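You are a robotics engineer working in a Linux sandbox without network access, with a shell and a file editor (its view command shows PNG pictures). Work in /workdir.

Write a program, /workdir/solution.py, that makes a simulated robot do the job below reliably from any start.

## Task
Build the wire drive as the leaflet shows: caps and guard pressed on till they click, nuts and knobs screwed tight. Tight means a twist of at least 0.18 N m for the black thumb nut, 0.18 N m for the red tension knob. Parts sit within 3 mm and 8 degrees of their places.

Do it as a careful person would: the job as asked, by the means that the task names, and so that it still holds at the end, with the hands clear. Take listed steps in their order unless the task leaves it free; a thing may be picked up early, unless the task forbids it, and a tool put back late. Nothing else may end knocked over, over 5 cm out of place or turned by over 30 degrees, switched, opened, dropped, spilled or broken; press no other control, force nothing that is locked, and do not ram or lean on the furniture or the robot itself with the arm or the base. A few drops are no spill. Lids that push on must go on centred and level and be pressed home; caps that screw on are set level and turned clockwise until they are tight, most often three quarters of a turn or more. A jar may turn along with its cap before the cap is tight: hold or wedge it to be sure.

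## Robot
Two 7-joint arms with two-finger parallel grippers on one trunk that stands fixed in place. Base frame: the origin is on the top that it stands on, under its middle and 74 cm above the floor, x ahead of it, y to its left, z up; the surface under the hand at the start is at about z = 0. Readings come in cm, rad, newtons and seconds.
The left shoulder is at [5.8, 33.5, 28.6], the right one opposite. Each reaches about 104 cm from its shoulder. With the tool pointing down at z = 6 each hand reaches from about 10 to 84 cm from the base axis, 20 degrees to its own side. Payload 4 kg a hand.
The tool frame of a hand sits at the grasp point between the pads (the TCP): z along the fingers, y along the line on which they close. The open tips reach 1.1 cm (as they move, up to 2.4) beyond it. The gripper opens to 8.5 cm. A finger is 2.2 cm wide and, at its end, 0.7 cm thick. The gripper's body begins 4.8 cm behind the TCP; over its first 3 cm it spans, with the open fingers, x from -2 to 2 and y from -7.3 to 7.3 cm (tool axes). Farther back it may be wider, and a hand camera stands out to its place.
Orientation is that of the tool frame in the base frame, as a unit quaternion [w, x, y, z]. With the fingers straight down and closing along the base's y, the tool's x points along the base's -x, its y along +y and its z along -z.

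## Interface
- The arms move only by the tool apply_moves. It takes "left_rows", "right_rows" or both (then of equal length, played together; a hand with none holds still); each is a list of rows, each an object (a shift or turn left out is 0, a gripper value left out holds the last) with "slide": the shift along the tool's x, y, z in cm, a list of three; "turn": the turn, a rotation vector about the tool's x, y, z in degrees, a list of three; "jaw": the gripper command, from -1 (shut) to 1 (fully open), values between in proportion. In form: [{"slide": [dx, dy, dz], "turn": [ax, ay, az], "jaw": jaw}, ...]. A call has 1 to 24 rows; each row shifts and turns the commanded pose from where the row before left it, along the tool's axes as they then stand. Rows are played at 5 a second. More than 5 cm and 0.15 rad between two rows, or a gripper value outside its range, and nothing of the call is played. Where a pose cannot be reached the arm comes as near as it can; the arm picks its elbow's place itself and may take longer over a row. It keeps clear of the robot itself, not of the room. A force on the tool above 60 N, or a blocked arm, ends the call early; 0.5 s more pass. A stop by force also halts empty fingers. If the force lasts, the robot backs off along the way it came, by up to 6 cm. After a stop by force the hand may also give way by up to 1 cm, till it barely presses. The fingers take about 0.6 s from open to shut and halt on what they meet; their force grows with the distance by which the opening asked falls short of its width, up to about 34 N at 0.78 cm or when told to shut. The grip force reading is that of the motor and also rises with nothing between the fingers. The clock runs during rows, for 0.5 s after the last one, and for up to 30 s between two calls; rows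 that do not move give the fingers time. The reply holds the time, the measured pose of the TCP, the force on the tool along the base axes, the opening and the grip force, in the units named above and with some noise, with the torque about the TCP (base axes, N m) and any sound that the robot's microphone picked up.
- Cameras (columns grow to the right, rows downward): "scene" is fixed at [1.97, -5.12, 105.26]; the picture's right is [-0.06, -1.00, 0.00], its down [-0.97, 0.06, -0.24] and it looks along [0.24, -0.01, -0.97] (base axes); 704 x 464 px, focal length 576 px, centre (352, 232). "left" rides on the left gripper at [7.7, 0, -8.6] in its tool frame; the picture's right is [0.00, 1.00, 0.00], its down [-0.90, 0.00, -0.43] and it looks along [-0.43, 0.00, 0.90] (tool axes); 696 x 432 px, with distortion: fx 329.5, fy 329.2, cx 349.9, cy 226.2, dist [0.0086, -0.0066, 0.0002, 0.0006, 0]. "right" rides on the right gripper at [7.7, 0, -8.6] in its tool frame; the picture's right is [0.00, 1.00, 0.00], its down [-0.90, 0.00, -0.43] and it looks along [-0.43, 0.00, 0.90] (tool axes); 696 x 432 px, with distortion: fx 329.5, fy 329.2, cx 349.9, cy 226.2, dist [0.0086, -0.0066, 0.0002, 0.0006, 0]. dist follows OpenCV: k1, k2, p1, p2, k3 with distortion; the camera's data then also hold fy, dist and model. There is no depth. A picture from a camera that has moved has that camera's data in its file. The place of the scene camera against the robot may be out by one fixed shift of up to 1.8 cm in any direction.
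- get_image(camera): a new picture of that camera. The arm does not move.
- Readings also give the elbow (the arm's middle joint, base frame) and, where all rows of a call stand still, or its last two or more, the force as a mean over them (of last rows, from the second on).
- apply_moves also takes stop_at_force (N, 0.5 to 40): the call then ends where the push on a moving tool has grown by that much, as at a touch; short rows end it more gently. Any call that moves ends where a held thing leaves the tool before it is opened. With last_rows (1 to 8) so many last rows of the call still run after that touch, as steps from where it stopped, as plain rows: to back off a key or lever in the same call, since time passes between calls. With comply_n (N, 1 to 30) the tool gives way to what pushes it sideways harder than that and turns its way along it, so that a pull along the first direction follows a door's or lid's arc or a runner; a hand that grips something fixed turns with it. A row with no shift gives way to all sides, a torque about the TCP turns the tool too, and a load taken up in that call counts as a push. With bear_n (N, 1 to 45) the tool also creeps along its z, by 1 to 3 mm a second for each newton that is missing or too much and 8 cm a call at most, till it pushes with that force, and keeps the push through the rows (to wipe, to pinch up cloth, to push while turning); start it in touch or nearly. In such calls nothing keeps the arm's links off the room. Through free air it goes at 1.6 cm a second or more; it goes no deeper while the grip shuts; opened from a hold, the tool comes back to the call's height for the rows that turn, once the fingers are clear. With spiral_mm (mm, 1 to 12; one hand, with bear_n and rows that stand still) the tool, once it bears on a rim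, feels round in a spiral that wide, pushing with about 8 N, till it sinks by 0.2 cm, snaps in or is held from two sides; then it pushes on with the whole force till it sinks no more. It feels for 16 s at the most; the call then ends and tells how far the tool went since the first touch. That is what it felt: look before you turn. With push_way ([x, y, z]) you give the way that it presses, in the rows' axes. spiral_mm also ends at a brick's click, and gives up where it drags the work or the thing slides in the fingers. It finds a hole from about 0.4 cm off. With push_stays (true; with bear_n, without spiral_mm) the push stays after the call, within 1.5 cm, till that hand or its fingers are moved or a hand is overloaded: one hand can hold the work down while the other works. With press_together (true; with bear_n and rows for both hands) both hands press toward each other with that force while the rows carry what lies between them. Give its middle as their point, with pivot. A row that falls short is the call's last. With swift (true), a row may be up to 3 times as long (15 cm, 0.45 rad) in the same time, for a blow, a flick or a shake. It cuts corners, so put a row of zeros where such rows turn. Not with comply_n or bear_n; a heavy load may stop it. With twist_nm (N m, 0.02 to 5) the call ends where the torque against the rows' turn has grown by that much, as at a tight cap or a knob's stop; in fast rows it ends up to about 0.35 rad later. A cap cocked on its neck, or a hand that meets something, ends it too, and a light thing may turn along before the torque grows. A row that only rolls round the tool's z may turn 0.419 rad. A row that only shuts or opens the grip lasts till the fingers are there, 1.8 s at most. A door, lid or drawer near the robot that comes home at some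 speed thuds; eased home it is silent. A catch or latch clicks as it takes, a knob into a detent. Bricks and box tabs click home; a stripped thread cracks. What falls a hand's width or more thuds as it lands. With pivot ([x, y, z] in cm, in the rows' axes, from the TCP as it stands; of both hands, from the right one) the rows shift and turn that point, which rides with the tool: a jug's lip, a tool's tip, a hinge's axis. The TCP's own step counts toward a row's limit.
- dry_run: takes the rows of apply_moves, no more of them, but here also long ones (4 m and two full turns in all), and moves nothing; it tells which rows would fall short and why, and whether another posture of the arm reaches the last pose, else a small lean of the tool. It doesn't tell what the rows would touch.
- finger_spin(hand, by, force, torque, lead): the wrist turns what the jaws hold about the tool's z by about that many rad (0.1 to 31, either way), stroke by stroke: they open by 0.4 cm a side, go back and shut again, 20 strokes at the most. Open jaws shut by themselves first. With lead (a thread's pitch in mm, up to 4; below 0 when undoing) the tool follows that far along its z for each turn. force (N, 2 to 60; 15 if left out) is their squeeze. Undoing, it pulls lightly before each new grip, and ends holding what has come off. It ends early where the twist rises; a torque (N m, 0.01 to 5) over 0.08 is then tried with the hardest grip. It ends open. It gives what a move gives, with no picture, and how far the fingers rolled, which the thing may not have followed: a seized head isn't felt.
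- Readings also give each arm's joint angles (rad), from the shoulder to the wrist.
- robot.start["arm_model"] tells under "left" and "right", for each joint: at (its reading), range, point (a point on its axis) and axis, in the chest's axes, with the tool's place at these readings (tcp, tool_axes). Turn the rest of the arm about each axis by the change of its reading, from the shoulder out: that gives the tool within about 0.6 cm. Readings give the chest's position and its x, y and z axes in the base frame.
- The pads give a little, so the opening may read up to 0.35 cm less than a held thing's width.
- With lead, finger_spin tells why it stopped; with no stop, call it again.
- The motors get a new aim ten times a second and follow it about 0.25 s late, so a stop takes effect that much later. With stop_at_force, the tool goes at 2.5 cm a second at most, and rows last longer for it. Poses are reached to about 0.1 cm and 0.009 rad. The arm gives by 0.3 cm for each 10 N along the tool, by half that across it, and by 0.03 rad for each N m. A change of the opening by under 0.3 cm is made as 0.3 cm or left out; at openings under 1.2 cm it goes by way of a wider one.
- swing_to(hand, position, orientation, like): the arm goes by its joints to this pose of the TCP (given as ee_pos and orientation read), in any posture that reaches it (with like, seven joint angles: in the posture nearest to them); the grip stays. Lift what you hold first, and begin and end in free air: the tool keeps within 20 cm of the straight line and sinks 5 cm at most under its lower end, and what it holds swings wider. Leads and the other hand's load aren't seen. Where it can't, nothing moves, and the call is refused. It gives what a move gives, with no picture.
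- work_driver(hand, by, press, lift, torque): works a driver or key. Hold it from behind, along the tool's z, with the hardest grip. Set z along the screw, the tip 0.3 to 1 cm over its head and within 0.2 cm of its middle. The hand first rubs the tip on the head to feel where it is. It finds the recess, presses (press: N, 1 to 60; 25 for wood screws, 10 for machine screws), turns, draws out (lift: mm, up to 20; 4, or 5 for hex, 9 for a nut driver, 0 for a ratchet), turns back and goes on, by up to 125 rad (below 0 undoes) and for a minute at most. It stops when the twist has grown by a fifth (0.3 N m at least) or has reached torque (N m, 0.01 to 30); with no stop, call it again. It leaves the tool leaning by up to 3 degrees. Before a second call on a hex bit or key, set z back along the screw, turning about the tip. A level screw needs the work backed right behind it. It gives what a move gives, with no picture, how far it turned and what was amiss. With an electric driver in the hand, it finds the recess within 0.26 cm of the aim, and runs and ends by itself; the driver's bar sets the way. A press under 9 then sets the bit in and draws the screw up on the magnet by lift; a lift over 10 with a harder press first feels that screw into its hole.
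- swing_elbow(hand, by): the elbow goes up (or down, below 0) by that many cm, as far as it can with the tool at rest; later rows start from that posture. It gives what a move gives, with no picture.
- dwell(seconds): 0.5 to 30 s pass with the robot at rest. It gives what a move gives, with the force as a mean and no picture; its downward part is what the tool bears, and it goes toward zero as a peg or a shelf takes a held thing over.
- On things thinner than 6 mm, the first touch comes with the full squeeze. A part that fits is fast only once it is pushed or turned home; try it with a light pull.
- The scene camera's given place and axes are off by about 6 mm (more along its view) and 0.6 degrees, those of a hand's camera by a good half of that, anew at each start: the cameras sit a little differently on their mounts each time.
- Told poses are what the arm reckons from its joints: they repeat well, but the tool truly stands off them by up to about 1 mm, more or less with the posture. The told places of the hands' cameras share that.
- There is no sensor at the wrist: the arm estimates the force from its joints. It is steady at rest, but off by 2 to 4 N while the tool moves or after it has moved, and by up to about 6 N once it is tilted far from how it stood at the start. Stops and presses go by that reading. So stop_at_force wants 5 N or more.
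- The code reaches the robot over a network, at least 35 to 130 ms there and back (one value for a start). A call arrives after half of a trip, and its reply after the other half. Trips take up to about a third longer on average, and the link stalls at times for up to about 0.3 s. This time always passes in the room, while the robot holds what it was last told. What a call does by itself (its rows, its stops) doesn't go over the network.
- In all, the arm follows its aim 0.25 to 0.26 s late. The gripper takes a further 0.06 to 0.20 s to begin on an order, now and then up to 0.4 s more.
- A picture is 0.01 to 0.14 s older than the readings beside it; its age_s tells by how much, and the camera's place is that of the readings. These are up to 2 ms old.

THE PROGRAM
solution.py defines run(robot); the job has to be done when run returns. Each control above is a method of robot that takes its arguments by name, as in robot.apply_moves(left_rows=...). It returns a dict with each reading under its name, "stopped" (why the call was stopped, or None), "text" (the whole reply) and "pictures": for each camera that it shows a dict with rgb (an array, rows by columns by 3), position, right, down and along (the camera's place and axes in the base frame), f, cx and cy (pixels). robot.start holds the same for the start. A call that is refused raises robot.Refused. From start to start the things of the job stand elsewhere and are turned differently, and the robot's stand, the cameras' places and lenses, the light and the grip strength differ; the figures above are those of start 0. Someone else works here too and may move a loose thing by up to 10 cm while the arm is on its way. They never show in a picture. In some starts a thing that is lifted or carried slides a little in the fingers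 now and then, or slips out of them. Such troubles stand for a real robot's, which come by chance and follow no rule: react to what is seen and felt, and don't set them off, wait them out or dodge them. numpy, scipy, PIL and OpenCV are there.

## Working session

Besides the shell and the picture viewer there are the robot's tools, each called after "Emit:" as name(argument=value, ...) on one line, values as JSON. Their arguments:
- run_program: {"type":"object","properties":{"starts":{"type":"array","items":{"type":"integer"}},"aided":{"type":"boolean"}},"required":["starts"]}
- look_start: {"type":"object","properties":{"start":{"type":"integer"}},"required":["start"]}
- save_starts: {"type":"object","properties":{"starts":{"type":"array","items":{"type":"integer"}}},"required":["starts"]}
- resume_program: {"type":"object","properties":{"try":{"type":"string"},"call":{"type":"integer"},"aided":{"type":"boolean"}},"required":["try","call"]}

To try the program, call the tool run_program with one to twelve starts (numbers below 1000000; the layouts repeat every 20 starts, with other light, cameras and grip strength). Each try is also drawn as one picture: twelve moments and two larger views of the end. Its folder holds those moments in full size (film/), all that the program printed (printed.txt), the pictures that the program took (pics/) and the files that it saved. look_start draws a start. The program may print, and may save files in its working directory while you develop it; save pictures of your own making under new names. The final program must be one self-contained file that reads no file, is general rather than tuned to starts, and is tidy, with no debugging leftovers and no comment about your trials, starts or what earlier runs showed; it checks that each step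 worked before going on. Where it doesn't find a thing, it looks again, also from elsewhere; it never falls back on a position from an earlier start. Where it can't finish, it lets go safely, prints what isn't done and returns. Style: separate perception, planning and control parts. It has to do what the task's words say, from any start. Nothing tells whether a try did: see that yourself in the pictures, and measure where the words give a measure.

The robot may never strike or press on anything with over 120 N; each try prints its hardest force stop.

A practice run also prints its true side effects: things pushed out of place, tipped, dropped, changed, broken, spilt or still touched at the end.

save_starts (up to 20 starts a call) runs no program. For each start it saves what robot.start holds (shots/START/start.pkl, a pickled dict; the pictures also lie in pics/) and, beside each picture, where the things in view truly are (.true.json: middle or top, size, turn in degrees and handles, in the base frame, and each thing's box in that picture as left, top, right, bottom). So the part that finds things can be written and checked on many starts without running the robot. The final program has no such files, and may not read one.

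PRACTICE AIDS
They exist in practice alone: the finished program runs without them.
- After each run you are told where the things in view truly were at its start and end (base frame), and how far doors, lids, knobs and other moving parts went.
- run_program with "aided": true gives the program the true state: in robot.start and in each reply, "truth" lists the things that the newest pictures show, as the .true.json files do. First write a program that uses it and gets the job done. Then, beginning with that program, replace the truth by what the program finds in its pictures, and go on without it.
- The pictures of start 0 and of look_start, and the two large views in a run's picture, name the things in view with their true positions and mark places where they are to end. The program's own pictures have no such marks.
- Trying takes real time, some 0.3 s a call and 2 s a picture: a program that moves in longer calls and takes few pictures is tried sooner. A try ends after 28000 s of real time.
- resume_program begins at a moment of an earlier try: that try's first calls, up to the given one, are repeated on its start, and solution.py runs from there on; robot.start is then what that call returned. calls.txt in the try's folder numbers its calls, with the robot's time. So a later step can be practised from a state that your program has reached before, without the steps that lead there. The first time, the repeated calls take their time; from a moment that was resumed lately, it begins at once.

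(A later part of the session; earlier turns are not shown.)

```bash
cd /workdir; cat src/25_gripper.py src/30_edges.py src/35_fit.py src/45_bench.py
```

```text
def tip_reach(opening):
    """How far the fingertips stand beyond the TCP at this opening."""
    return np.sqrt(5.67 ** 2 - (opening / 2 - 0.55) ** 2) - 3.22


def gripper_shape(opening):
    """The fingers, palm, camera and wrist in the tool's frame."""
    tip, half = tip_reach(opening), opening / 2
    shape = [Box(2.0, 7.0, -9.5, -4.8), Cylinder(4.0, -15, -9.5), Cylinder(5.0, -35, -15)]
    for k in (-1, 1):
        shape += [Box(1.1, 0.33, tip - 3.75, tip, 0, k * (half + 0.33)),
                  Box(0.75, 0.16, tip - 3.75, tip - 0.4, 0, k * (half + 0.82)),
                  Box(0.75, 0.16, tip - 3.75, tip - 0.9, 0, k * (half + 1.14)),
                  Box(1.4, 1.6, tip - 5.5, tip - 3.7, 0, k * (half + 1.6)),
                  Box(1.9, 2.4, -4.8, tip - 5.3, 0, k * (half + 2.4))]
    return shape


CAMERA_BODY = Box(2.8, 2.2, -12.5, -7.8, 7.8, 0)



def robot_feet(start):
    """The columns on which the arms stand and the pole between them, as bodies."""
    chest = np.array(start["chest position"])
    columns = [chest + model["point"][0] for model in
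               (start["arm_model"]["left"], start["arm_model"]["right"])]
    pole = [Cylinder(4.7, 0, 8), Box(9, 2.7, 8, 10.5, -1.8), Cylinder(2.0, 10, 110)]
    return ([([Cylinder(4.7, 0, 34)], upright(x, y)) for x, y, _ in columns]
            + [(pole, upright(*chest[:2]))])

# ----------------------------------------------------------------------------
# Perception
# ----------------------------------------------------------------------------

TABLE_COLOUR = np.array([0.82, 1.0, 0.84], np.float32)
PAINTS = {
    # red less green, blue less yellow, tolerance, share that glare leaves, brightness range
    "table": (-0.165, -0.065, 0.075, 1.0, 0.3, 1.4),
    "blue": (-0.32, 0.48, 0.2, 0.6, 0.2, 9), "green": (-0.5, -0.17, 0.15, 0.6, 0.15, 9),
    "brass": (0.13, -0.45, 0.16, 0.45, 0.15, 9), "yellow": (0.15, -0.66, 0.15, 0.7, 0.3, 9),
    "orange": (0.41, -0.52, 0.15, 0.65, 0.3, 9), "red": (0.58, -0.33, 0.16, 0.65, 0.2, 9),
    "seal": (0.58, -0.31, 0.13, 0.28, 0.3, 9), "black": (0.04, -0.07, 0.13, 1.0, -1, 0.95),
    "white": (0.01, -0.05, 0.13, 1.0, 0.6, 9), "steel": (0.02, -0.04, 0.14, 1.0, 0.3, 9),
    "plate": (-0.03, -0.06, 0.09, 1.0, 0.2, 0.95), "hole": (0.0, -0.1, 2.0, 1.0, -1, 0.7)}


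class View:
    """A picture with its camera; mount corrects the camera's told pose."""

    def __init__(self, picture, mount=np.zeros(6), blockers=()):
        axes = np.array([picture[name] for name in ("right", "down", "along")], float).T
        left, _, right = np.linalg.svd(axes)
        self.told = pose(picture["position"], left @ right)
        self.focal = np.array([picture["f"], picture.get("fy", picture["f"])])
        self.centre = np.array([picture["cx"], picture["cy"]])
        self.distortion = np.array(picture.get("dist", np.zeros(5)), float)
        self.image = cv2.GaussianBlur(picture["rgb"].astype(np.float32), (0, 0), 0.7)
        self.blockers = list(blockers)
        self.remount(mount)

    def remount(self, mount):
        self.pose = nudged(self.told, mount)
        self.eye = self.pose[:3, 3]

    def project(self, points):
        local = (np.asarray(points, float) - self.eye) @ self.pose[:3, :3]
        depth = np.maximum(local[..., 2], 1e-3)
        x, y = np.clip(local[..., 0] / depth, -2, 2), np.clip(local[..., 1] / depth, -2, 2)
        k1, k2, p1, p2, k3 = self.distortion
        r2 = x * x + y * y
        gain = 1 + r2 * (k1 + r2 * (k2 + r2 * k3))
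        bent = [x * gain + 2 * p1 * x * y + p2 * (r2 + 2 * x * x),
                y * gain + 2 * p2 * x * y + p1 * (r2 + 2 * y * y)]
        return np.stack(bent, -1) * self.focal + self.centre

    def on_level(self, pixels, z):
        """The points at height z that show in these pixels."""
        plain = (np.asarray(pixels, float).reshape(-1, 1, 2) - self.centre) / self.focal
        plain = cv2.undistortPoints(plain, np.eye(3), self.distortion).reshape(-1, 2)
        ways = np.c_[plain, np.ones(len(plain))] @ self.pose[:3, :3].T
        return self.eye + ways * ((z - self.eye[2]) / np.minimum(ways[:, 2], -1e-3))[:, None]

    def inside(self, pixels, border=4):
        rows, columns = self.image.shape[:2]
        return ((pixels > border) & (pixels < (columns - border, rows - border))).all(-1)

    def colours(self, pixels):
        grid = np.asarray(pixels, np.float32)
        grid = grid.reshape(-1, grid.shape[-2], 2)
        values = cv2.remap(self.image, grid, None, cv2.INTER_CUBIC,
                           borderMode=cv2.BORDER_REPLICATE)
        return values.reshape(*np.shape(pixels)[:-1], 3)

    @cached_property
    def tints(self):
        """Hue and brightness of each pixel, with the bench top as the standard."""
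        pixels = self.image[::4, ::4].reshape(-1, 3)
        greenness = (2 * pixels[:, 1] - pixels[:, 0] - pixels[:, 2]) / (pixels.sum(1) + 30)
        typical = np.percentile(greenness, 85)
        bench = np.median(pixels[np.abs(greenness - typical) <= 0.2 * abs(typical)], 0)
        image = self.image * (TABLE_COLOUR / np.maximum(bench, 1))
        brightness = image.max(2)
        red, green, blue = np.moveaxis(image, 2, 0) / (brightness + 0.08)
        return np.stack([red - green, blue - (red + green) / 2, brightness], 2)

    def sees(self, points, others=(), margin=0.1):
        return (self.inside(self.project(points))
                & ~hidden(points, self.eye, self.blockers + list(others), margin))


def likeness(tints, paint):
    """From 0 to 1, how well the tints agree with a paint."""
    red, blue, tolerance, faded, darkest, lightest = PAINTS[paint]
    faded = faded + max(0.75 - faded, 0) * np.clip((1.45 - tints[..., 2]) / 0.7, 0, 1)
    share = np.clip((tints[..., 0] * red + tints[..., 1] * blue) / (red ** 2 + blue ** 2), faded, 1)
    distance = np.hypot(tints[..., 0] - share * red, tints[..., 1] - share * blue) / tolerance
    within = np.minimum(tints[..., 2] - darkest, lightest - tints[..., 2])
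    return np.clip(2 * (1.25 - distance), 0, 1) * np.clip(0.5 + 5 * within, 0, 1)


class Edges:
    """The edges of a shape that one view shows when the shape has pose T."""

    def __init__(self, view, shape, T, others=(), spacing=0.15):
        eye = carry(inverse(T), view.eye)
        runs = [(points, ways, np.full(len(points), getattr(piece, "shade", 0)))
                for piece in shape for points, ways in piece.edges(eye, spacing)]
        points, ways, shades = (np.concatenate(column) for column in zip(*runs))
        seen = (~hidden(points, eye, [(shape, np.eye(4))], -0.02)
                & view.sees(carry(T, points), others))
        self.view = view
        self.points, self.ways, self.shades = points[seen], ways[seen], shades[seen]

    def __len__(self):
        return len(self.points)

    def place(self, T):
        """Pixels of the edge points, and the normals toward the inner side."""
        pixels = self.view.project(carry(T, self.points))
        along = unit(self.view.project(carry(T, self.points + 0.01 * self.ways)) - pixels)
        return pixels, np.stack([along[:, 1], -along[:, 0]], 1)

    def contrast(self, change):
        """Edge strength from colour changes shaped (points, samples, 3)."""
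        shades = self.shades[:, None]
        return np.where(shades == 0, np.linalg.norm(change, axis=2),
                        np.maximum(change.sum(2) * shades / np.sqrt(3), 0))

    def measure(self, T, reach):
        """Finds the picture's edge within reach pixels across each model edge."""
        pixels, self.normals = self.place(T)
        steps = np.arange(-reach - 0.5, reach + 0.75, 0.25)
        profile = self.view.colours(pixels[:, None] + steps[:, None] * self.normals[:, None])
        strength = self.contrast(profile[:, 4:] - profile[:, :-4])
        steps = steps[2:-2]
        peak = np.zeros(strength.shape, bool)
        peak[:, 1:-1] = ((strength[:, 1:-1] >= strength[:, :-2])
                         & (strength[:, 1:-1] > strength[:, 2:]))
        merit = peak * np.sqrt(strength) * np.exp(-0.5 * (steps / reach) ** 2)
        best = np.clip(merit.argmax(1), 1, len(steps) - 2)
        index = np.arange(len(best))
        before, top, after = (strength[index, best + k] for k in (-1, 0, 1))
        shift = np.clip(0.5 * (before - after) / np.minimum(before - 2 * top + after, -1e-6), -1, 1)
        self.found = pixels + (steps[best] + 0.25 * shift)[:, None] * self.normals
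        self.weights = peak[index, best] * np.clip((top - 2.5) / 8, 0, 1)

    def misfit(self, T):
        """Distances in pixels between the model's edges and the measured ones."""
        return ((self.view.project(carry(T, self.points)) - self.found) * self.normals).sum(1)


FIXED = 1e-4    # the spread of an unknown that a fit is not to change


def shifted(T, step, axes, middle):
    """The pose after a shift along the axes and a turn about its point middle."""
    point = carry(T, middle)
    return pose(point + axes @ step[:3], rotation(axes @ step[3:])) @ pose(-point) @ T


def solve(misfit, start, spread, weights, tolerance):
    """Robust least squares that keeps each unknown within about its spread of zero."""
    base = misfit(start)
    slopes = np.stack([(misfit(start + 1e-4 * way) - base) / 1e-4
                       for way in np.eye(len(start))], 1)
    prior = (0.8 / np.asarray(spread)) ** 2
    step = np.zeros(len(start))
    for _ in range(8):
        trust = weights / (1 + ((base + slopes @ step) / tolerance) ** 2)
        step = -np.linalg.solve(slopes.T @ (slopes * trust[:, None]) + np.diag(prior),
                                slopes.T @ (trust * base) + prior * start)
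    return start + step


def agreement(edge_sets, T):
    """The share of the model's edge points that have a picture edge on them."""
    hits = [(np.abs(edges.misfit(T)) < 1.0) & (edges.weights > 0.15) for edges in edge_sets]
    return float(np.concatenate(hits).mean())


def fit_edges(views, shape, guess, spread, others=(), reaches=(5, 3, 2, 1.5),
              axes=np.eye(3), middle=np.zeros(3), spacing=0.15):
    """Fits a shape's pose to the views; returns the pose and its agreement."""
    def posed(step):
        return shifted(guess, step, axes, middle)

    step = np.zeros(6)
    for reach in reaches:
        edge_sets = [Edges(view, shape, posed(step), others, spacing) for view in views]
        edge_sets = [edges for edges in edge_sets if len(edges) >= 8]
        if not edge_sets:
            return guess, 0.0
        for edges in edge_sets:
            edges.measure(posed(step), reach)
        step = solve(lambda s: np.concatenate([edges.misfit(posed(s)) for edges in edge_sets]),
                     step, spread, np.concatenate([edges.weights for edges in edge_sets]),
                     0.3 * reach)
    return posed(step), agreement(edge_sets, posed(step))


def search_edges(view, shape, poses, others=(), spacing=0.2):
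    """Of poses near the first one, that whose edges are the strongest."""
    edges = Edges(view, shape, poses[0], others, spacing)
    if len(edges) < 8:
        return poses[0]
    stack = np.array(poses)
    pixels = view.project(edges.points @ stack[:, :3, :3].transpose(0, 2, 1) + stack[:, None, :3, 3])
    normals = edges.place(poses[0])[1]
    change = view.colours(pixels + normals) - view.colours(pixels - normals)
    strength = edges.contrast(change.transpose(1, 0, 2))
    return poses[int(np.minimum(strength, 30).sum(0).argmax())]


def lattice(*spans):
    """All combinations of steps, given as (limit, pitch) pairs; zero comes first."""
    axes = [pitch * np.arange(-round(limit / pitch), round(limit / pitch) + 1)
            for limit, pitch in spans]
    steps = np.stack(np.meshgrid(*axes), -1).reshape(-1, len(spans))
    return steps[np.argsort(np.abs(steps).sum(1))]


def locate_housing(views, fitted=()):
    """The housing's pose and agreement, found by its grey plate with the white arrow."""
    cell, half = 0.3, 42
    x, y = np.meshgrid(np.arange(0, 70, cell), np.arange(-48, 48, cell))

    def stencil(corners, yaw):
        canvas = np.zeros((8 * half + 1, 8 * half + 1), np.float32)
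        corners = np.array(corners) @ rotation((0, 0, yaw))[:2, :2].T
        cv2.fillPoly(canvas, [np.int32(np.round(4 * (corners / cell + half)))], 1)
        canvas = cv2.blur(canvas, (5, 5))[::4, ::4]
        return canvas / canvas.sum()

    stencils = [(yaw, stencil(PLATE.corners, yaw), stencil(ARROW.corners, yaw))
                for yaw in np.radians(np.arange(0, 360, 4))]
    points = np.stack([x, y, np.full_like(x, PLATE_HEIGHT)], -1)
    results = []
    for view in views:
        seen = view.sees(points.reshape(-1, 3), margin=0.4).reshape(x.shape)
        tints = cv2.remap(view.tints, np.float32(view.project(points)), None, cv2.INTER_LINEAR)
        grey = np.float32(likeness(tints, "plate") * seen)
        white = np.float32(likeness(tints, "white") * seen * (tints[..., 2] > 1.0))
        matches = []
        for yaw, plate, arrow in stencils:
            score = (cv2.matchTemplate(grey, plate, cv2.TM_CCORR) ** 3
                     * cv2.matchTemplate(white, arrow, cv2.TM_CCORR))
            _, best, _, (column, row) = cv2.minMaxLoc(score)
            matches.append((best, *points[row + half, column + half], yaw))
        results += [find_housing(view, upright(*match[1:]), fitted, limit=1.0)
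                    for match in sorted(matches)[-5:]]
    return max(results, key=lambda result: result[1])


def find_housing(view, guess, fitted=(), others=(), limit=0.6):
    """The pose of the housing with these seats filled as one view shows it, and the agreement."""
    others = [seat.body_on(guess) for seat in fitted] + list(others)
    pitch = length(view.eye - guess[:3, 3]) / 250
    poses = [guess @ upright(x, y, 0, yaw)
             for x, y, yaw in lattice((limit, pitch), (limit, pitch), (0.03, 0.015))]
    guess = search_edges(view, HOUSING, poses, others, 0.5)
    return fit_edges([view], HOUSING, guess, (0.5, 0.5, 0.3, FIXED, FIXED, 0.05), others,
                     (4, 2.5, 1.5), spacing=0.25)


def calibrate(view_sets, housing):
    """Finds the housing's pose and each camera's mount from its views of the housing."""
    housing = upright(housing[0, 3], housing[1, 3], PLATE_HEIGHT, yaw_of(housing))
    pairs = [(k, view) for k, views in enumerate(view_sets) for view in views]
    edge_sets, kept = [], []
    for k, view in pairs:
        seen_at, agreed = find_housing(view, housing, limit=1.2)
        edges = Edges(view, HOUSING, seen_at, spacing=0.25)
        if agreed > 0.6 and len(edges) > 30:
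            edges.measure(seen_at, 1.5)
            edge_sets.append(edges)
            kept.append(k)
    if any(kept.count(k) < 3 for k in range(len(view_sets))):
        return None

    def misfit(values):
        T = housing @ upright(*values[:4])
        for k, edges in zip(kept, edge_sets):
            edges.view.remount(values[4 + 6 * k:10 + 6 * k])
        return np.concatenate([edges.misfit(T) for edges in edge_sets])

    spread = [1, 1, 0.01, 0.1] + [0.5, 0.5, 0.5, 0.01, 0.01, 0.01] * len(view_sets)
    weights = np.concatenate([edges.weights for edges in edge_sets])
    values = np.zeros(len(spread))
    for tolerance in (5, 1, 0.7):
        values = solve(misfit, values, spread, weights, tolerance)
    mounts = values[4:].reshape(-1, 6)
    for k, view in pairs:
        view.remount(mounts[k])
    return housing @ upright(*values[:4]), mounts



class Bench:
    """What is known to be on the bench."""

    def __init__(self, start):
        self.fixtures = robot_feet(start)
        self.map = BenchMap([])
        self.housing = None
        self.fitted = []
        self.loose = []

    def fitted_bodies(self):
        return [seat.body_on(self.housing) for seat in self.fitted]

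    def fixed_bodies(self):
        return self.fixtures + [(PINS + CASE, self.housing)] + self.fitted_bodies()

    def bodies(self, without=None):
        return self.fixed_bodies() + [part.body for part in self.loose if part is not without]

    def skyline(self):
        """The height of the tallest thing that a carried part has to clear."""
        tops = [seat.z + seat.kind.height for seat in self.fitted]
        return PLATE_HEIGHT + max(tops + [pin.high for pin in PINS])

    def unfitted(self, held=None):
        """How many parts of each kind have to be somewhere on the bench."""
        return (Counter(seat.kind for seat in SEATS if seat not in self.fitted)
                - Counter([held.kind] if held else []))

    def missing(self, held=None):
        return self.unfitted(held) - Counter(part.kind for part in self.loose)

    def chart(self, views):
        """Finds the bare bench, the leaflet and the parts."""
        self.map = BenchMap(views)
        if (guess := self.map.leaflet()) is not None:
            seen_at, _ = fit_edges(views, LEAFLET, guess, (1, 1, FIXED, FIXED, FIXED, 0.03),
                                   reaches=(12, 8, 5, 3), spacing=1.0)
            self.fixtures.append((LEAFLET, seen_at))
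        self.revise(views)

    def revise(self, views, held=None):
        """Forgets the parts that have gone from their places and looks for those that are missing."""
        self.loose = [part for part in self.loose if not any(
            has_gone(part, view, self.bodies(without=part)) for view in views)]
        if not self.missing(held):
            return
        wanted = self.unfitted(held)
        rivals = self.loose + find_parts(views, self.bodies(), list(wanted))
        self.loose = []
        for found in sorted(rivals, key=lambda found: -found.score):
            if wanted[found.kind] and all(length(found.middle - part.middle) > 1.6 for part in self.loose):
                self.loose.append(found)
                wanted[found.kind] -= 1
```

```bash
cd /workdir; cat src/40_detect.py src/50_reach.py
```

```text
@dataclass(eq=False)
class Sighting:
    kind: Kind
    pose: np.ndarray
    score: float = 1.0

    @property
    def middle(self):
        return carry(self.pose, self.kind.middle)

    @property
    def body(self):
        return self.kind.shape, self.pose

    def rests_like(self, other):
        return abs(tilt_of(self.pose) - tilt_of(other.pose)) < 0.1


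def fill_hull(canvas, pixels, value):
    hull = cv2.convexHull(np.int32(np.round(np.clip(pixels, -3000, 3000) * 8)))
    cv2.fillConvexPoly(canvas, hull, value, shift=3)


def covered(view, bodies, margin):
    """The pixels that the bodies take up, each grown by a margin in cm."""
    canvas = np.zeros(view.image.shape[:2], np.uint8)
    for shape, T in bodies:
        for piece in solids(shape):
            points = piece.hull()
            points = carry(T, points + margin * np.sign(points - points.mean(0)))
            if ((points - view.eye) @ view.pose[:3, 2]).min() > 0.5:
                fill_hull(canvas, view.project(points), 1)
    return canvas


class Blob:
    """A thing that stands out from the bench in a view, at a millimetre to the pixel."""
    SIZE = 110
    CODES = {paint: code for code, paint in enumerate(PAINTS, 2)}

    def __init__(self, view, pixel, mask, blind):
        self.view, self.pixel = view, np.asarray(pixel, float)
        self.point = view.on_level(pixel, 1.3)[0]
        self.zoom = 10 * (self.point - view.eye) @ view.pose[:3, 2] / view.focal[0]
        warp = np.c_[self.zoom * np.eye(2), self.SIZE / 2 - self.zoom * self.pixel]
        size = (self.SIZE, self.SIZE)
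        self.mask = cv2.warpAffine(np.float32(mask), warp, size) > 0.5
        self.open = cv2.warpAffine(blind, warp, size, borderValue=1) == 0
        tints = cv2.warpAffine(view.tints, warp, size)
        self.likeness = {paint: np.float16(likeness(tints, paint)) for paint in PAINTS}
        self.rim = max(1.0, 1.1 * self.zoom)
        self.whole = bool(self.open[depth_within(~self.mask) < 2 * self.rim].all())

    def draw(self, kind, T):
        """A picture of paint codes; 1 marks steel flanks, which mirror the bench."""
        canvas = np.zeros((self.SIZE, self.SIZE), np.uint8)
        eye = carry(inverse(T), self.view.eye)
        layers = sorted(kind.solids, key=lambda layer: -length(layer[1].mean(0) - eye))
        rings = [ring for ring in kind.rings if (eye[2] > ring[0].z) == (ring[0].z > 0)]
        for piece, points in layers + rings:
            points = carry(T, points)
            pixels = (self.view.project(points) - self.pixel) * self.zoom + self.SIZE / 2
            if piece.paint == "steel" and not isinstance(piece, Ring):
                fill_hull(canvas, pixels, 1)
                pixels = pixels[points[:, 2] >= points[:, 2].mean()]
            fill_hull(canvas, pixels, self.CODES[piece.paint])
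        return canvas

    def score(self, kind, T):
        """From 0 to 1, how well the part's outline and paints agree with the blob."""
        canvas = self.draw(kind, T)
        drawn, painted = canvas > 0, canvas > 1
        if (self.open & painted).sum() < 0.75 * painted.sum() + 1:
            return 0.0
        excess = depth_within(~drawn)[self.mask]
        lack = (depth_within(drawn) * np.where(painted, 1, 0.25))[self.open & ~self.mask & drawn]
        wrong = np.clip(np.r_[excess, lack] / self.rim - 0.5, 0, 1).sum() / self.mask.sum()
        score = np.exp(-2.5 * wrong)
        for paint in {piece.paint for piece in kind.shape if piece.paint}:
            core = self.open & (depth_within(canvas == self.CODES[paint]) > self.rim)
            weight = 0.9 if paint == kind.paint else 0.55 * min(1, core.sum() / 20)
            score *= 1 - weight * (1 - self.likeness[paint][core].sum(dtype=float) / max(core.sum(), 1))
        return float(score)

    def spot(self, kind, axes):
        """Where a part rests with these axes if its outline is centred on the blob."""
        x, y, _ = self.view.on_level(self.pixel, kind.middle[2])[0]
        moments = cv2.moments(np.uint8(self.draw(kind, kind.resting(x, y, axes)) > 0))
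        off = np.array([moments["m10"], moments["m01"]]) / max(moments["m00"], 1) - self.SIZE / 2
        drawn, wanted = self.view.on_level([self.pixel + off / self.zoom, self.pixel], 1.5)
        return np.array([x, y]) + (wanted - drawn)[:2]


def depth_within(mask):
    return cv2.distanceTransform(np.uint8(mask), cv2.DIST_L2, 3)


def find_blobs(view, bodies):
    """The small things that a view shows on the bench, apart from the known bodies."""
    blind = covered(view, view.blockers, 0.45) | covered(view, bodies, 0.3)
    bare = likeness(view.tints, "table") > 0.5
    contrast = np.linalg.norm(view.tints[..., :2] - np.float32(PAINTS["table"][:2]), axis=2)
    fringe = contrast < 0.35 * cv2.dilate(contrast, np.ones((3, 3)))
    mask = np.uint8(~bare & ~fringe & (blind == 0))
    blobs = []
    for outline in cv2.findContours(mask, cv2.RETR_LIST, cv2.CHAIN_APPROX_NONE)[0]:
        if cv2.contourArea(outline, oriented=True) > -20:
            continue
        moments = cv2.moments(outline)
        pixel = np.array([moments["m10"], moments["m01"]]) / moments["m00"]
        point = view.on_level(pixel, 1.0)[0]
        area = moments["m00"] * ((point - view.eye) @ view.pose[:3, 2] / view.focal[0]) ** 2
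        if not 1.2 < area < 30 or length(point - view.eye) > 75:
            continue
        filled = cv2.drawContours(np.zeros_like(mask), [outline], 0, 1, cv2.FILLED)
        around = cv2.dilate(filled, np.ones((9, 9))) > cv2.dilate(filled, np.ones((3, 3)))
        if bare[around].mean() > 0.6:
            blobs.append(Blob(view, pixel, filled, blind))
    return blobs


def match(blobs, kind, tilt, side):
    """The likeliest sighting of a kind that rests with this tilt toward this side."""
    def score(T):
        return float(np.mean([blob.score(kind, T) for blob in blobs]))

    lean = rotation((0, np.radians(tilt), 0)) @ rotation((0, 0, np.radians(side)))
    period = 2 * np.pi if tilt % 180 else kind.period
    rests = [rotation((0, 0, yaw)) @ lean for yaw in np.arange(0, period + 0.01, 0.26)]
    poses = [kind.resting(*np.median([blob.spot(kind, axes) for blob in blobs], 0), axes)
             for axes in rests]
    best = max((Sighting(kind, T, score(T)) for T in poses), key=lambda found: found.score)
    ways = np.diag([1, 1, 0, 0, 0, 0.6])[[0, 1, 5] if period else [0, 1]]
    for size in (0.4, 0.2, 0.1, 0.05) if best.score > 0.15 else ():
        for way in np.r_[ways, -ways]:
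            T = shifted(best.pose, size * way, np.eye(3), kind.middle)
            if (better := score(T)) > best.score:
                best = Sighting(kind, T, better)
    return best


def identify(blobs, kinds, thorough):
    """Sightings that could explain the blobs of one thing; it stands unless it clearly lies."""
    blobs = sorted(blobs, key=lambda blob: (not blob.whole, blob.zoom))
    blobs = blobs[:min(3, max(1, sum(blob.whole for blob in blobs)))]
    kinds = [kind for kind in kinds
             if max(blob.likeness[kind.paint][blob.mask].mean() for blob in blobs) > 0.12]
    sightings = [match(blobs, kind, 0, 0) for kind in kinds]
    if thorough or all(found.score < 0.8 for found in sightings):
        for kind in kinds:
            for tilt, side in kind.falls:
                sightings.append(match(blobs, kind, tilt, side))
                sightings[-1].score *= 0.85 if thorough or tilt < 80 else 0.7
    return sightings


def find_parts(views, bodies, kinds, thorough=False):
    """Rival sightings of these kinds for each unknown thing that the views show on the bench."""
    groups = []
    for blob in (blob for view in views for blob in find_blobs(view, bodies)):
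        group = next((group for group in groups if length(group[0].point - blob.point) < 2.6), None)
        if group:
            group.append(blob)
        else:
            groups.append([blob])
    return [found for group in groups for found in identify(group, kinds, thorough)
            if found.score > 0.35]


def share_showing(paint, part, view, others):
    """How much of the part's place shows this paint; 0 if the view cannot tell."""
    points = carry(part.pose, part.kind.core)
    seen = view.sees(points, others, margin=0.2)
    if seen.mean() < 0.5 or length(part.middle - view.eye) > 60:
        return 0.0
    columns, rows = np.int32(np.round(view.project(points[seen]))).T
    return float(likeness(view.tints[rows, columns], paint).mean())


def has_gone(part, view, others):
    return share_showing("table", part, view, others) > 0.65


def refine(part, view, others):
    """A loose part as a close view shows it; the score is the agreement of its edges."""
    turns = part.kind.period or tilt_of(part.pose) > 0.1
    spread = (0.4, 0.4, FIXED, FIXED, FIXED, 0.15 if turns else FIXED)
    return Sighting(part.kind, *fit_edges([view], part.kind.shape, part.pose, spread, others,
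                                          (8, 5, 3, 2, 1.5), middle=part.kind.middle))


def examine(part, view, others):
    """As refine, but the part may turn out to rest in another way than was thought."""
    rivals = [(found.score, refine(found, view, others))
              for found in find_parts([view], others, [part.kind], thorough=True)
              if length(found.middle - part.middle) < 2]
    if rivals:
        _, best = max(rivals, key=lambda rival: rival[0] * rival[1].score)
        if not best.rests_like(part):
            return best
    return refine(part, view, others)


def refine_held(load, view, tool):
    """A part in the fingers, in the tool's frame.

    One view can hardly tell a shift across the pads from one along the fingers,
    so a small shift is taken as the first, and a large one as a slide.
    """
    def fit(guess, across, along):
        spread = (across, 0.1, along, FIXED, FIXED, 0.05 if load.kind.period else FIXED)
        T, agreed = fit_edges([view], load.kind.shape, guess, spread, (), (5, 3, 2, 1.5),
                              tool[:3, :3], load.kind.middle)
        return Sighting(load.kind, inverse(tool) @ T, agreed)

    poses = [tool @ pose((0, aside, slide)) @ load.pose
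             for aside, slide in lattice((0.1, 0.05), (0.7, 0.05))]
    firm = fit(tool @ load.pose, 0.1, FIXED)
    slid = fit(search_edges(view, load.kind.shape, poses), FIXED, 0.2)
    slide = (slid.middle - load.middle)[2]
    return slid if not -0.3 < slide < 0.2 and slid.score > firm.score - 0.05 else firm


def find_on_seat(seat, view, housing, others):
    """The seat's part at whatever height it stands on its pin or in its socket."""
    kind, others = seat.kind, others + [(PINS, housing)]
    poses = [seat.pose_on(housing, z) for z in np.arange(seat.z, seat.entry + 0.1, 0.08)]
    spread = (0.02, 0.02, 0.2, 0.02, 0.02, 0.03 if kind.period else FIXED)
    home, other = (
        Sighting(kind, *fit_edges([view], kind.shape, guess, spread, others, (3, 2, 1.5)))
        for guess in (poses[0], search_edges(view, kind.shape, poses, others)))
    seen = other if other.score > home.score + 0.05 else home
    return seen if share_showing(kind.paint, seen, view, []) > 0.3 else replace(seen, score=0.0)


class BenchMap:
    """Which square centimetres of the bench the views show bare, and which show paper."""
    CORNER = np.array([-5.0, -70.0])

    def __init__(self, views):
        x, y = np.meshgrid(np.arange(95.0), np.arange(140.0))
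        self.points = np.stack([x + self.CORNER[0], y + self.CORNER[1], 0 * x], -1)
        self.bare = np.zeros(x.shape, bool)
        self.paper = np.zeros(x.shape, bool)
        for view in views:
            seen = view.sees(self.points.reshape(-1, 3), margin=0.5).reshape(x.shape)
            tints = cv2.remap(view.tints, np.float32(view.project(self.points)), None,
                              cv2.INTER_LINEAR)
            self.bare |= seen & (likeness(tints, "table") > 0.5)
            self.paper |= seen & (likeness(tints, "white") > 0.5) & (tints[..., 2] > 1.1)

    def leaflet(self):
        """Roughly, the pose of the leaflet: a wide strip of paper with bare bench around it."""
        evidence = np.float32(self.paper & ~self.bare) - self.bare
        best = (100, None)
        for yaw in np.radians(np.arange(-30, 31, 2)):
            offsets = np.stack(np.meshgrid(*[np.arange(-26, 27)] * 2, [0]), -1)[:, :, 0]
            x, y, _ = np.moveaxis(offsets @ rotation((0, 0, yaw)), 2, 0)
            strip = (x > 0) & (x < 7) & (np.abs(y) < 21)
            apron = (x > -3) & (x < 3) & (np.abs(y) < 24) & ~strip
            scores = cv2.filter2D(evidence, -1, np.float32(strip) - 0.5 * apron)
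            _, score, _, (column, row) = cv2.minMaxLoc(scores)
            if score > best[0]:
                best = score, upright(*self.points[row, column, :2], 0.5, yaw)
        return None if best[1] is None else best[1] @ pose(axes=rotation((0, -LEAFLET_LEAN, 0)))

# ----------------------------------------------------------------------------
# Planning
# ----------------------------------------------------------------------------

UPPER_ARM, FOREARM = 42.1, 31.4
WRIST = 30.95                   # from the TCP back to the wrist's middle
REACH = (25.3, 71.0)            # usable distances from shoulder to wrist
TWIST_LIMIT = np.radians(80)    # usable ranges of the three wrist joints
BEND = np.radians([3, 110])
ROLL_LIMIT = np.radians(168)


def tool_axes(heading, lean=0.0, bank=0.0):
    """Fingers down, with the camera toward heading; a lean about the closing line raises it."""
    level = rotation((0, 0, heading)) @ np.diag([1.0, -1.0, -1.0])
    return level @ rotation((bank, 0, 0)) @ rotation((0, lean, 0))


def tool_pose(position, heading, lean=0.0):
    return pose(position, tool_axes(heading, lean))


def heading_of(T):
    return np.arctan2(T[0, 1], -T[1, 1])


class Arm:
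    """What one arm can reach, and the ways along which it gets there."""

    def __init__(self, name, start):
        model = start["arm_model"][name]
        self.name = name
        self.side = 1 if name == "left" else -1
        self.shoulder = np.array(start["chest position"]) + model["point"][0]
        self.shoulder[2] = start["chest position"][2] + model["point"][1][2]

    def to_wrist(self, T):
        return T[:3, 3] - WRIST * T[:3, 2] - self.shoulder

    def bearing(self, T):
        way = self.to_wrist(T)
        return np.arctan2(way[1], way[0])

    def wrist_angles(self, T):
        """The twist, bend and roll of the wrist, with the elbow up."""
        span, way = length(self.to_wrist(T)), unit(self.to_wrist(T))
        elbow_axis = unit(np.array([-way[1], way[0], 0]))
        dip = (span ** 2 + FOREARM ** 2 - UPPER_ARM ** 2) / (2 * span * FOREARM)
        forearm = rotation(np.arccos(np.clip(dip, -1, 1)) * elbow_axis) @ way
        hinge = np.cross(forearm, T[:3, 2])
        return (np.arctan2(elbow_axis @ T[:3, 2], elbow_axis @ hinge),
                np.arctan2(length(hinge), forearm @ T[:3, 2]),
                np.arctan2(hinge @ T[:3, 0], -hinge @ T[:3, 1]))

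    def roll(self, T):
        return self.wrist_angles(T)[2]

    def wrist_copes(self, T):
        twist, bend, roll = self.wrist_angles(T)
        return abs(twist) <= TWIST_LIMIT and BEND[0] <= bend <= BEND[1] and abs(roll) <= ROLL_LIMIT

    def reaches(self, T):
        return REACH[0] <= length(self.to_wrist(T)) <= REACH[1] and self.wrist_copes(T)

    def eased(self, T):
        """The pose, moved outward and made more upright as far as the arm needs."""
        for share in np.linspace(0, 1, 11):
            result = between(T, tool_pose(T[:3, 3], heading_of(T)), share)
            way = self.to_wrist(result)
            needed = np.sqrt(max(REACH[0] ** 2 - way[2] ** 2, 0)) - length(way[:2])
            result[:2, 3] += max(needed, 0) * unit(way[:2])
            if self.wrist_copes(result):
                break
        return result

    def route(self, start, goal, roll, step):
        """Poses from start, where the wrist has this roll, to goal that keep off the arm's limits."""
        roll += wrapped(self.roll(start) - roll)
        spin = wrapped(heading_of(goal) - heading_of(start))
        swept = self.roll(goal) - roll + wrapped(self.bearing(goal) - self.bearing(start))
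        if abs(spin) > 0.5 or length((goal - start)[:3, 3]) > 15:
            spin = swept + wrapped(spin - swept)
        lean = rotation_vector(start[:3, :3].T @ rotation((0, 0, -spin)) @ goal[:3, :3])
        shift = goal[:3, 3] - start[:3, 3]
        count = int(np.ceil(max(length(shift) / step, np.hypot(spin, length(lean)) / 0.13, 1)))
        return [self.eased(pose(start[:3, 3] + share * shift, rotation((0, 0, share * spin))
                                @ start[:3, :3] @ rotation(share * lean)))
                for share in np.arange(1, count) / count] + [goal]
```

```bash
cd /workdir; cat src/55_grips.py src/60_hand.py
```

```text
LEAST_GAP = 0.12    # between a finger and anything that it is not to touch
HEADROOM = 1.3      # over the skyline, between places


@lru_cache(maxsize=None)
def gripper_probes(opening):
    """Points on the gripper, the room that each wants beyond the least gap, and their patches.

    A patch is a point on the gripper that stands for those within about 3 cm of it.
    """
    points, room = [], []
    for piece in gripper_shape(opening) + [CAMERA_BODY]:
        behind = tip_reach(opening) - piece.high
        spacing, extra = (0.22, 0.0) if behind < 1 else (0.6, 0.2) if behind < 6 else (1.6, 0.7)
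        points.append(piece.surface(spacing))
        room.append(np.full(len(points[-1]), extra))
    points = np.concatenate(points)
    patches, patch_of = np.unique(3 * np.round(points / 3), axis=0, return_inverse=True)
    return points, np.concatenate(room), patches, patch_of.ravel()


def bench_gap(tool, opening):
    points, room, _, _ = gripper_probes(round(opening, 1))
    return float((points @ tool[2, :3] + tool[2, 3] - room).min())


def gap(tool, opening, bodies):
    """How far the gripper keeps from the bodies, up to 1 cm."""
    points, room, patches, patch_of = gripper_probes(round(opening, 1))
    least = 1.0
    for shape, T in bodies:
        step = inverse(T) @ tool
        rough = carry(step, patches)
        low, high = rough.min(0), rough.max(0)
        for piece in solids(shape):
            first, last = piece.bounds(4.3)
            if (first < high).all() and (last > low).all():
                near = (piece.distance(rough) < 4.3)[patch_of]
                least = (piece.distance(carry(step, points[near])) - room[near]).min(initial=least)
    return float(least)


@dataclass
class Grip:
    """A way to take a part: the tool's pose on it and, to shift it, the pose in which it is let go."""
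    arm: Arm
    width: float
    opening: float
    tool: np.ndarray
    part: np.ndarray
    target: np.ndarray = None

    @property
    def place(self):
        return self.target @ inverse(self.part) @ self.tool

    def resembles(self, other):
        step = inverse(self.tool) @ other.tool
        return (self.arm is other.arm and length(step[:3, 3]) < 1.5
                and length(rotation_vector(step[:3, :3])) < 0.3)


def lookout(tool):
    """The pose from which the hand sees what it is about to take."""
    return raised(tool @ pose((0, 0, -6.5)), 5 * np.hypot(*tool[:2, 2]))


def overhead(tool):
    return raised(tool, max(16 - tool[2, 3], 0))


def transit(bench, arm, start, goal, opening, load=None):
    """Poses that lead from start to goal over everything, and no higher than that takes."""
    def lifted(tool, level):
        lowest = bench_gap(tool, opening)
        if load:
            lowest = min(lowest, carry(tool @ load.pose, load.kind.hull)[:, 2].min())
        return raised(tool, max(level - lowest, 0))

    for level in bench.skyline() + HEADROOM + np.array([0, 4, 8, 14]):
        first, last = lifted(start, level), lifted(goal, level)
        way = [lifted(T, level) for T in arm.route(first, last, arm.roll(start), stride(load) - 0.2)]
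        if all(gap(T, opening, bench.fixtures) > 0.3 for T in way[:-1]):
            break
    return [first] + way + [goal]


def stride(load):
    """The length of a row, which is shorter with a part in the fingers."""
    return 2.7 if load else 4.2


def viewpoint(arm, point, height, roll):
    """A pose within reach from which the hand's camera looks down on a point."""
    heading = arm.bearing(tool_pose(point, 0)) + roll
    tool = tool_pose(carry(upright(*point[:2], height, heading), (-2, 0, 0)), heading)
    way = arm.to_wrist(tool)
    near, far = (np.sqrt(max(limit ** 2 - way[2] ** 2, 0)) for limit in REACH)
    tool[:2, 3] += (np.clip(length(way[:2]), max(near, 20), far) - length(way[:2])) * unit(way[:2])
    return tool


def roomy_opening(tool, width, bodies):
    """The opening with which the fingers best fit around a part, and the gap that is left."""
    for spare, wanted in ((1.6, 0.6), (1.0, 0.3), (0.6, 0.0)):
        left = gap(tool, width + spare, bodies)
        if left >= wanted:
            break
    return width + spare, left + spare / 2


def can_work_at(arm, tool):
    return all(arm.reaches(T) for T in (tool, lookout(tool), overhead(tool)))


def way_is_clear(tool, opening, bodies):
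    start = lookout(tool)
    way = [pose(tool[:3, 3] + share * (start - tool)[:3, 3], tool[:3, :3]) for share in (0.3, 0.6, 1)]
    return all(gap(T, opening, bodies) >= LEAST_GAP for T in way + [overhead(start), overhead(tool)])


def arms_for(arms, point):
    """The arms that may take a thing at this point, the nearer one first."""
    return sorted((arm for arm in arms if arm.side * point[1] > -12),
                  key=lambda arm: -arm.side * point[1])


def tool_on_seat(seat, housing, arm):
    """The tool's pose when it has brought the seat's part as low as it can."""
    tips = seat.pose_on(housing, seat.lowest + seat.tips)[:3, 3]
    heading = yaw_of(housing) + np.radians(seat.closing)
    return min((tool_pose(tips + UP * tip_reach(seat.kind.holds[0].width), heading + turn)
                for turn in (np.pi / 2, -np.pi / 2)), key=lambda tool: abs(arm.roll(tool)))


def turn_on_seat(seat, housing, arm, load):
    """The turn about its axis with which the part in the fingers goes onto its seat."""
    yaw = yaw_of(inverse(housing) @ tool_on_seat(seat, housing, arm) @ load.pose)
    return upright(0, 0, 0, yaw - (wrapped(yaw, seat.kind.period) if seat.kind.period else 0))


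def fitting_grips(bench, arms, part, seat):
    """Grips from straight above with which a standing part can go onto its seat, best first."""
    if tilt_of(part.pose) > 0.1:
        return
    hold, bodies = part.kind.holds[0], bench.bodies(without=part)
    position = part.pose[:3, 3] + UP * (seat.tips + tip_reach(hold.width))
    across = yaw_of(part.pose) + np.radians(seat.closing) + np.pi / 2
    turns = np.arange(0, 2 * np.pi - 0.01, part.kind.period or np.pi / 12)
    choices = []
    for arm, turn in product(arms_for(arms, position), turns):
        tool = tool_pose(position, across + turn)
        if can_work_at(arm, tool):
            opening, room = roomy_opening(tool, hold.width, bodies)
            if room - (opening - hold.width) / 2 >= LEAST_GAP:
                cost = 0.3 * abs(arm.roll(tool)) - room - 0.03 * arm.side * position[1]
                choices.append((cost, Grip(arm, hold.width, opening, tool, part.pose)))
    for _, grip in sorted(choices, key=lambda choice: choice[0]):
        if way_is_clear(grip.tool, grip.opening, bodies):
            yield grip


def closing_lines(part, hold):
    """The directions, not too steep, along which the jaws can close on a hold."""
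    axis = part.pose[:3, 2]
    if hold.across:
        ways = [k * part.pose[:3, :3] @ hold.across for k in (1, -1)]
    else:
        level = unit(np.cross(axis, UP)) if abs(axis[2]) < 0.999 else part.pose[:3, 1]
        ways = [rotation(axis * turn) @ level for turn in np.arange(24) * np.pi / 12]
    return [way for way in ways if abs(way[2]) < 0.55]


def tools_on(part, hold, axes):
    """Tool poses with these axes whose pads lie on a hold, the firmest first."""
    T = part.pose
    if not part.kind.period:
        T = T @ upright(0, 0, 0, np.arctan2(T[2, 1], T[2, 0]))
    start, end = carry(T, [hold.start, hold.end])
    stretch = np.linspace(start, end, 30)
    anchor = end - min(0.7, length(end - start) / 2) * unit(end - start)
    rated = []
    for depth, aside in product((-0.1, 0.05, 0.25, 0.45, 0.7), (0, 0.35, -0.35, 0.65, -0.65)):
        tips = anchor - axes @ (aside, 0, -depth)
        x, _, z = ((stretch - tips) @ axes).T
        contact = length(end - start) * np.mean((np.abs(x) < 1.0) & (z < -0.05) & (z > -3.5))
        if contact >= 0.45:
            rated.append((0.4 * abs(aside) - min(contact, 1.2),
                          pose(tips - tip_reach(hold.width) * axes[:, 2], axes)))
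    return [tool for _, tool in sorted(rated, key=lambda item: item[0])]


def free_spots(bench, arm, part):
    """Places on bare bench where an arm can put a part down and take it again, best first."""
    points = bench.map.points.reshape(-1, 3)
    wide = cv2.erode(np.uint8(bench.map.bare), np.ones((7, 7))).reshape(-1) > 0
    span = np.linalg.norm(points[:, :2] - arm.shoulder[:2], axis=1)
    points = points[wide & (span > 33) & (span < 52) & (points[:, 0] > 18)
                    & (arm.side * points[:, 1] > 5) & (np.abs(points[:, 1]) < 52)
                    & (points[:, 0] % 4 == 0) & (points[:, 1] % 4 == 0)]
    room = np.minimum(distance_to(points + UP, bench.bodies(without=part)), 7)
    space = np.minimum(distance_to(points + UP, bench.fixed_bodies()), 12)
    cost = np.linalg.norm(points - part.middle, axis=1) - 6 * room - 2 * space
    return [points[k] for k in np.argsort(cost) if room[k] > 4.5][:12]


def righting_turns(part, closing):
    """Turns that leave a part to fall upright, or onto its side if it is upside down, with costs."""
    tilt = tilt_of(part.pose)
    axles = [unit(np.cross(part.pose[:3, 2], UP))] if tilt < 3.1 else [closing, -closing]
    rest, leeway = (0, part.kind.steadiness) if tilt < 1.75 else (np.pi / 2, 0.5)
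    return [(rotation(axle * (tilt - rest - share * leeway)), 3 * share)
            for axle in axles for share in (0, 0.3, 0.6) if tilt > rest + share * leeway]


def moves_for(arms, part, righting):
    """Ways to hold a part and to turn it before it is let go, best first."""
    def strain(axes):
        return length(axes[2] - (0.1, 0, -1)) + 2 * abs(axes[2, 1])

    moves = []
    for arm, (rank, hold) in product(arms_for(arms, part.middle), enumerate(part.kind.holds)):
        for way in closing_lines(part, hold):
            turns = righting_turns(part, way) if righting else [(np.eye(3), 0)]
            for lean in np.radians(np.arange(-45, 56, 5)):
                axes = tool_axes(np.arctan2(way[0], -way[1]), lean, -np.arcsin(way[2]))
                bias = 0.5 * (rank > 0) - 0.01 * arm.side * part.middle[1]
                moves += [(max(strain(axes), strain(turn @ axes)) + cost + bias, arm, hold, axes, turn)
                          for turn, cost in turns if (turn @ axes)[2, 2] < -0.4]
    return [move[1:] for move in sorted(moves, key=lambda move: move[0])]


class Shifts:
    """Plans how to bring a part that cannot go straight to its seat to a free spot, standing."""

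    def __init__(self, bench, arms, part):
        self.arms = arms
        self.bodies = bench.bodies(without=part)
        self.spots = {arm: free_spots(bench, arm, part) for arm in arms}
        self.verdicts = {}

    def grips(self, part, righting, most=None):
        for arm, hold, axes, turn in moves_for(self.arms, part, righting)[:most]:
            if can_work_at(arm, pose(part.middle + 2 * UP, axes)):
                grip = self.grip_with(arm, part, hold, axes, turn @ part.pose[:3, :3])
                if grip and (grip := self.bound(grip, part.kind)):
                    yield grip

    def grip_with(self, arm, part, hold, axes, rest):
        """The firmest grip with these tool axes that can put the part down with the axes rest."""
        for tool in tools_on(part, hold, axes):
            grip = Grip(arm, hold.width, hold.width, tool, part.pose, part.kind.resting(0, 0, rest))
            if (min(bench_gap(T, hold.width) for T in (tool, grip.place)) >= LEAST_GAP
                    and gap(tool, hold.width + 0.5, [part.body]) >= 0.1):
                grip.opening, room = roomy_opening(tool, hold.width, self.bodies)
                usable = (room >= 0.5 and can_work_at(arm, tool)
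                          and way_is_clear(tool, grip.opening, self.bodies))
                return grip if usable else None
        return None

    def bound(self, grip, kind):
        """The grip with its target at the first spot where the hand has room."""
        arm, opening = grip.arm, grip.width + 2
        for (x, y, _), turn in product(self.spots[arm], np.radians([105, -105, 75, -75, 30, -30])):
            heading = np.arctan2(y - arm.shoulder[1], x - arm.shoulder[0]) + turn
            axes = rotation((0, 0, heading - heading_of(grip.place))) @ grip.target[:3, :3]
            bound = replace(grip, target=kind.resting(x, y, axes))
            if (can_work_at(arm, bound.place) and gap(bound.place, opening, self.bodies) > 0.8
                    and way_is_clear(bound.place, opening, self.bodies)
                    and self.leads_on(Sighting(kind, kind.settled(bound.target)))):
                return bound
        return None

    def leads_on(self, part):
        """Whether a part that has been put down stands, or can be righted from there."""
        key = tuple(np.round(part.pose[:3, 2:], 1).ravel())
        if key not in self.verdicts:
            self.verdicts[key] = tilt_of(part.pose) < 0.1 or any(self.grips(part, True, 400))
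        return self.verdicts[key]


def options(bench, arms, seat):
    """A part for the seat, a grip on it, and whether that leads straight to the seat; best first."""
    parts = [part for part in bench.loose if part.kind is seat.kind]
    for part in parts:
        yield from ((part, grip, True) for grip in fitting_grips(bench, arms, part, seat))
    for righting, part in product((True, False), parts):
        if not righting or tilt_of(part.pose) > 0.1:
            yield from ((part, grip, False) for grip in Shifts(bench, arms, part).grips(part, righting))


def next_grip(bench, arms, seat, failed):
    return next((option for option in options(bench, arms, seat)
                 if not any(map(option[1].resembles, failed))), None)


# ----------------------------------------------------------------------------
# Control
# ----------------------------------------------------------------------------

FULL_OPENING = 8.53


class Trouble(Exception):
    """A step did not work."""


class Slip(Trouble):
    """A part left the fingers."""


class Link:
    """Calls the robot, keeps its latest readings and counts the clicks that it hears."""

    def __init__(self, robot):
        self.robot = robot
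        self.readings = robot.start
        self.clicks = 0

    def call(self, name, **arguments):
        try:
            self.readings = getattr(self.robot, name)(**arguments)
        except self.robot.Refused as refusal:
            raise Trouble(f"{name} was refused: {refusal}") from refusal
        sounds = self.readings["text"].partition("heard:")[2].partition("\n")[0]
        self.clicks += "snap" in sounds or "click" in sounds
        return self.readings

    def picture(self, camera):
        return self.robot.get_image(camera=camera)["pictures"][camera]


class Hand:
    """Moves one arm and its gripper.

    aim is the pose last commanded, and load the part in the fingers, with its
    pose in the tool's frame.
    """

    def __init__(self, link, name):
        self.link = link
        self.name = name
        self.arm = Arm(name, link.robot.start)
        self.aim = self.pose
        self.mount = np.zeros(6)
        self.load = None

    def reading(self, name):
        return self.link.readings[f"{self.name}_{name}"]

    @property
    def pose(self):
        w, x, y, z = self.reading("orientation")
        return pose(self.reading("ee_pos"), Rotation.from_quat([x, y, z, w]).as_matrix())

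    @property
    def opening(self):
        return self.reading("gripper_width")

    def rows_through(self, poses):
        rows = []
        for T in poses:
            step = inverse(self.aim) @ T
            turn = rotation_vector(step[:3, :3])
            count = int(np.ceil(max(length(step[:3, 3]) / 4.9, length(turn) / 0.148, 1)))
            for k in range(count):
                slide = rotation(-turn * k / count) @ step[:3, 3] / count
                rows.append({"slide": slide.tolist(), "turn": np.degrees(turn / count).tolist()})
            self.aim = T
        return rows

    def play(self, rows, **options):
        """Plays rows; returns why they were stopped, or None."""
        for first in range(0, len(rows), 24):
            stop = self.link.call("apply_moves", **{f"{self.name}_rows": rows[first:first + 24]},
                                  **options)["stopped"]
            if self.load and self.opening < 0.5:
                self.load, self.aim = None, self.pose
                raise Slip("the part slipped out of the fingers")
            if stop:
                self.aim = self.pose
                return stop
        return None

    def route(self, goals):
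        poses = [self.aim]
        roll = -self.arm.side * self.reading("joint angles")[6]
        for goal in goals:
            leg = self.arm.route(poses[-1], goal, roll, stride(self.load))
            for before, after in zip(poses[-1:] + leg, leg):
                roll += wrapped(self.arm.roll(after) - self.arm.roll(before))
            poses += leg
        return poses[1:]

    def is_at(self, T):
        miss = inverse(T) @ self.pose
        return length(miss[:3, 3]) < 0.3 and length(rotation_vector(miss[:3, :3])) < 0.03

    def move(self, *goals, opening=None):
        """Moves through free air by way of the goals."""
        for legs in (goals, goals[-1:]):
            rows = self.rows_through(self.route(legs))
            if opening is not None:
                rows[0]["jaw"] = jaw_for(opening)
            stop = self.play(rows)
            if not stop and self.is_at(self.aim):
                self.aim = between(self.aim, self.pose, 0.5)
                return
            self.aim = self.pose
            if stop:
                break
        raise Trouble(f"the {self.name} hand did not arrive ({stop or 'out of reach'})")

    @property
    def is_flipped(self):
        """Whether the wrist has bent over backward, where it reaches much less."""
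        return self.reading("joint angles")[5] < 0

    def swing(self, goal, joints):
        """Goes to the goal by the joints, into the posture nearest to these angles."""
        x, y, z, w = Rotation.from_matrix(goal[:3, :3]).as_quat()
        self.link.call("swing_to", hand=self.name, position=goal[:3, 3].tolist(),
                       orientation=[w, x, y, z], like=joints)
        self.aim = self.pose

    def creep(self, goal, force=6.0, step=0.25):
        """Goes straight to the goal unless it touches something; tells whether it did."""
        count = int(np.ceil(max(length((goal - self.aim)[:3, 3]) / step, 1)))
        way = [between(self.aim, goal, (k + 1) / count) for k in range(count)]
        return self.play(self.rows_through(way), stop_at_force=force) is not None

    def feel_for_hole(self):
        """Feels round in a spiral; tells whether the part sank or was caught at the sides."""
        start = self.pose
        stop = self.play([{}] * 3, bear_n=6, spiral_mm=3)
        self.aim = self.pose
        return bool(stop) or length((self.pose - start)[:2, 3]) < 0.15

    def shut(self):
        self.play([{"jaw": -1.0}])

    def let_go(self, spare):
        """Opens the fingers by this much."""
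        self.load = None
        self.play([{"jaw": jaw_for(self.opening + spare)}])

    def spin(self, torque):
        """Screws on what is between the fingers for a while; tells whether the torque was reached."""
        self.load = None
        stop = self.link.call("finger_spin", hand=self.name, by=20, force=15, torque=torque,
                              lead=1.0)["stopped"]
        self.aim = self.pose
        if stop and "torque asked for" not in stop:
            raise Trouble(f"screwing was stopped ({stop})")
        return bool(stop)

    def look(self):
        return View(self.link.picture(self.name), self.mount,
                    [(gripper_shape(self.opening), self.pose)])


def jaw_for(opening):
    return float(np.clip(2 * opening / FULL_OPENING - 1, -1, 1))


def move_together(hands, goals):
    """Moves both hands at once, each on its own side."""
    plans = [hand.rows_through(hand.route([goal])) for hand, goal in zip(hands, goals)]
    count = max(len(rows) for rows in plans)
    plans = [rows + [{}] * (count - len(rows)) for rows in plans]
    for first in range(0, count, 24):
        rows = {f"{hand.name}_rows": plan[first:first + 24] for hand, plan in zip(hands, plans)}
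        if hands[0].link.call("apply_moves", **rows)["stopped"]:
            break
    for hand, goal in zip(hands, goals):
        if not hand.is_at(goal):
            hand.aim = hand.pose
            hand.move(goal)
```

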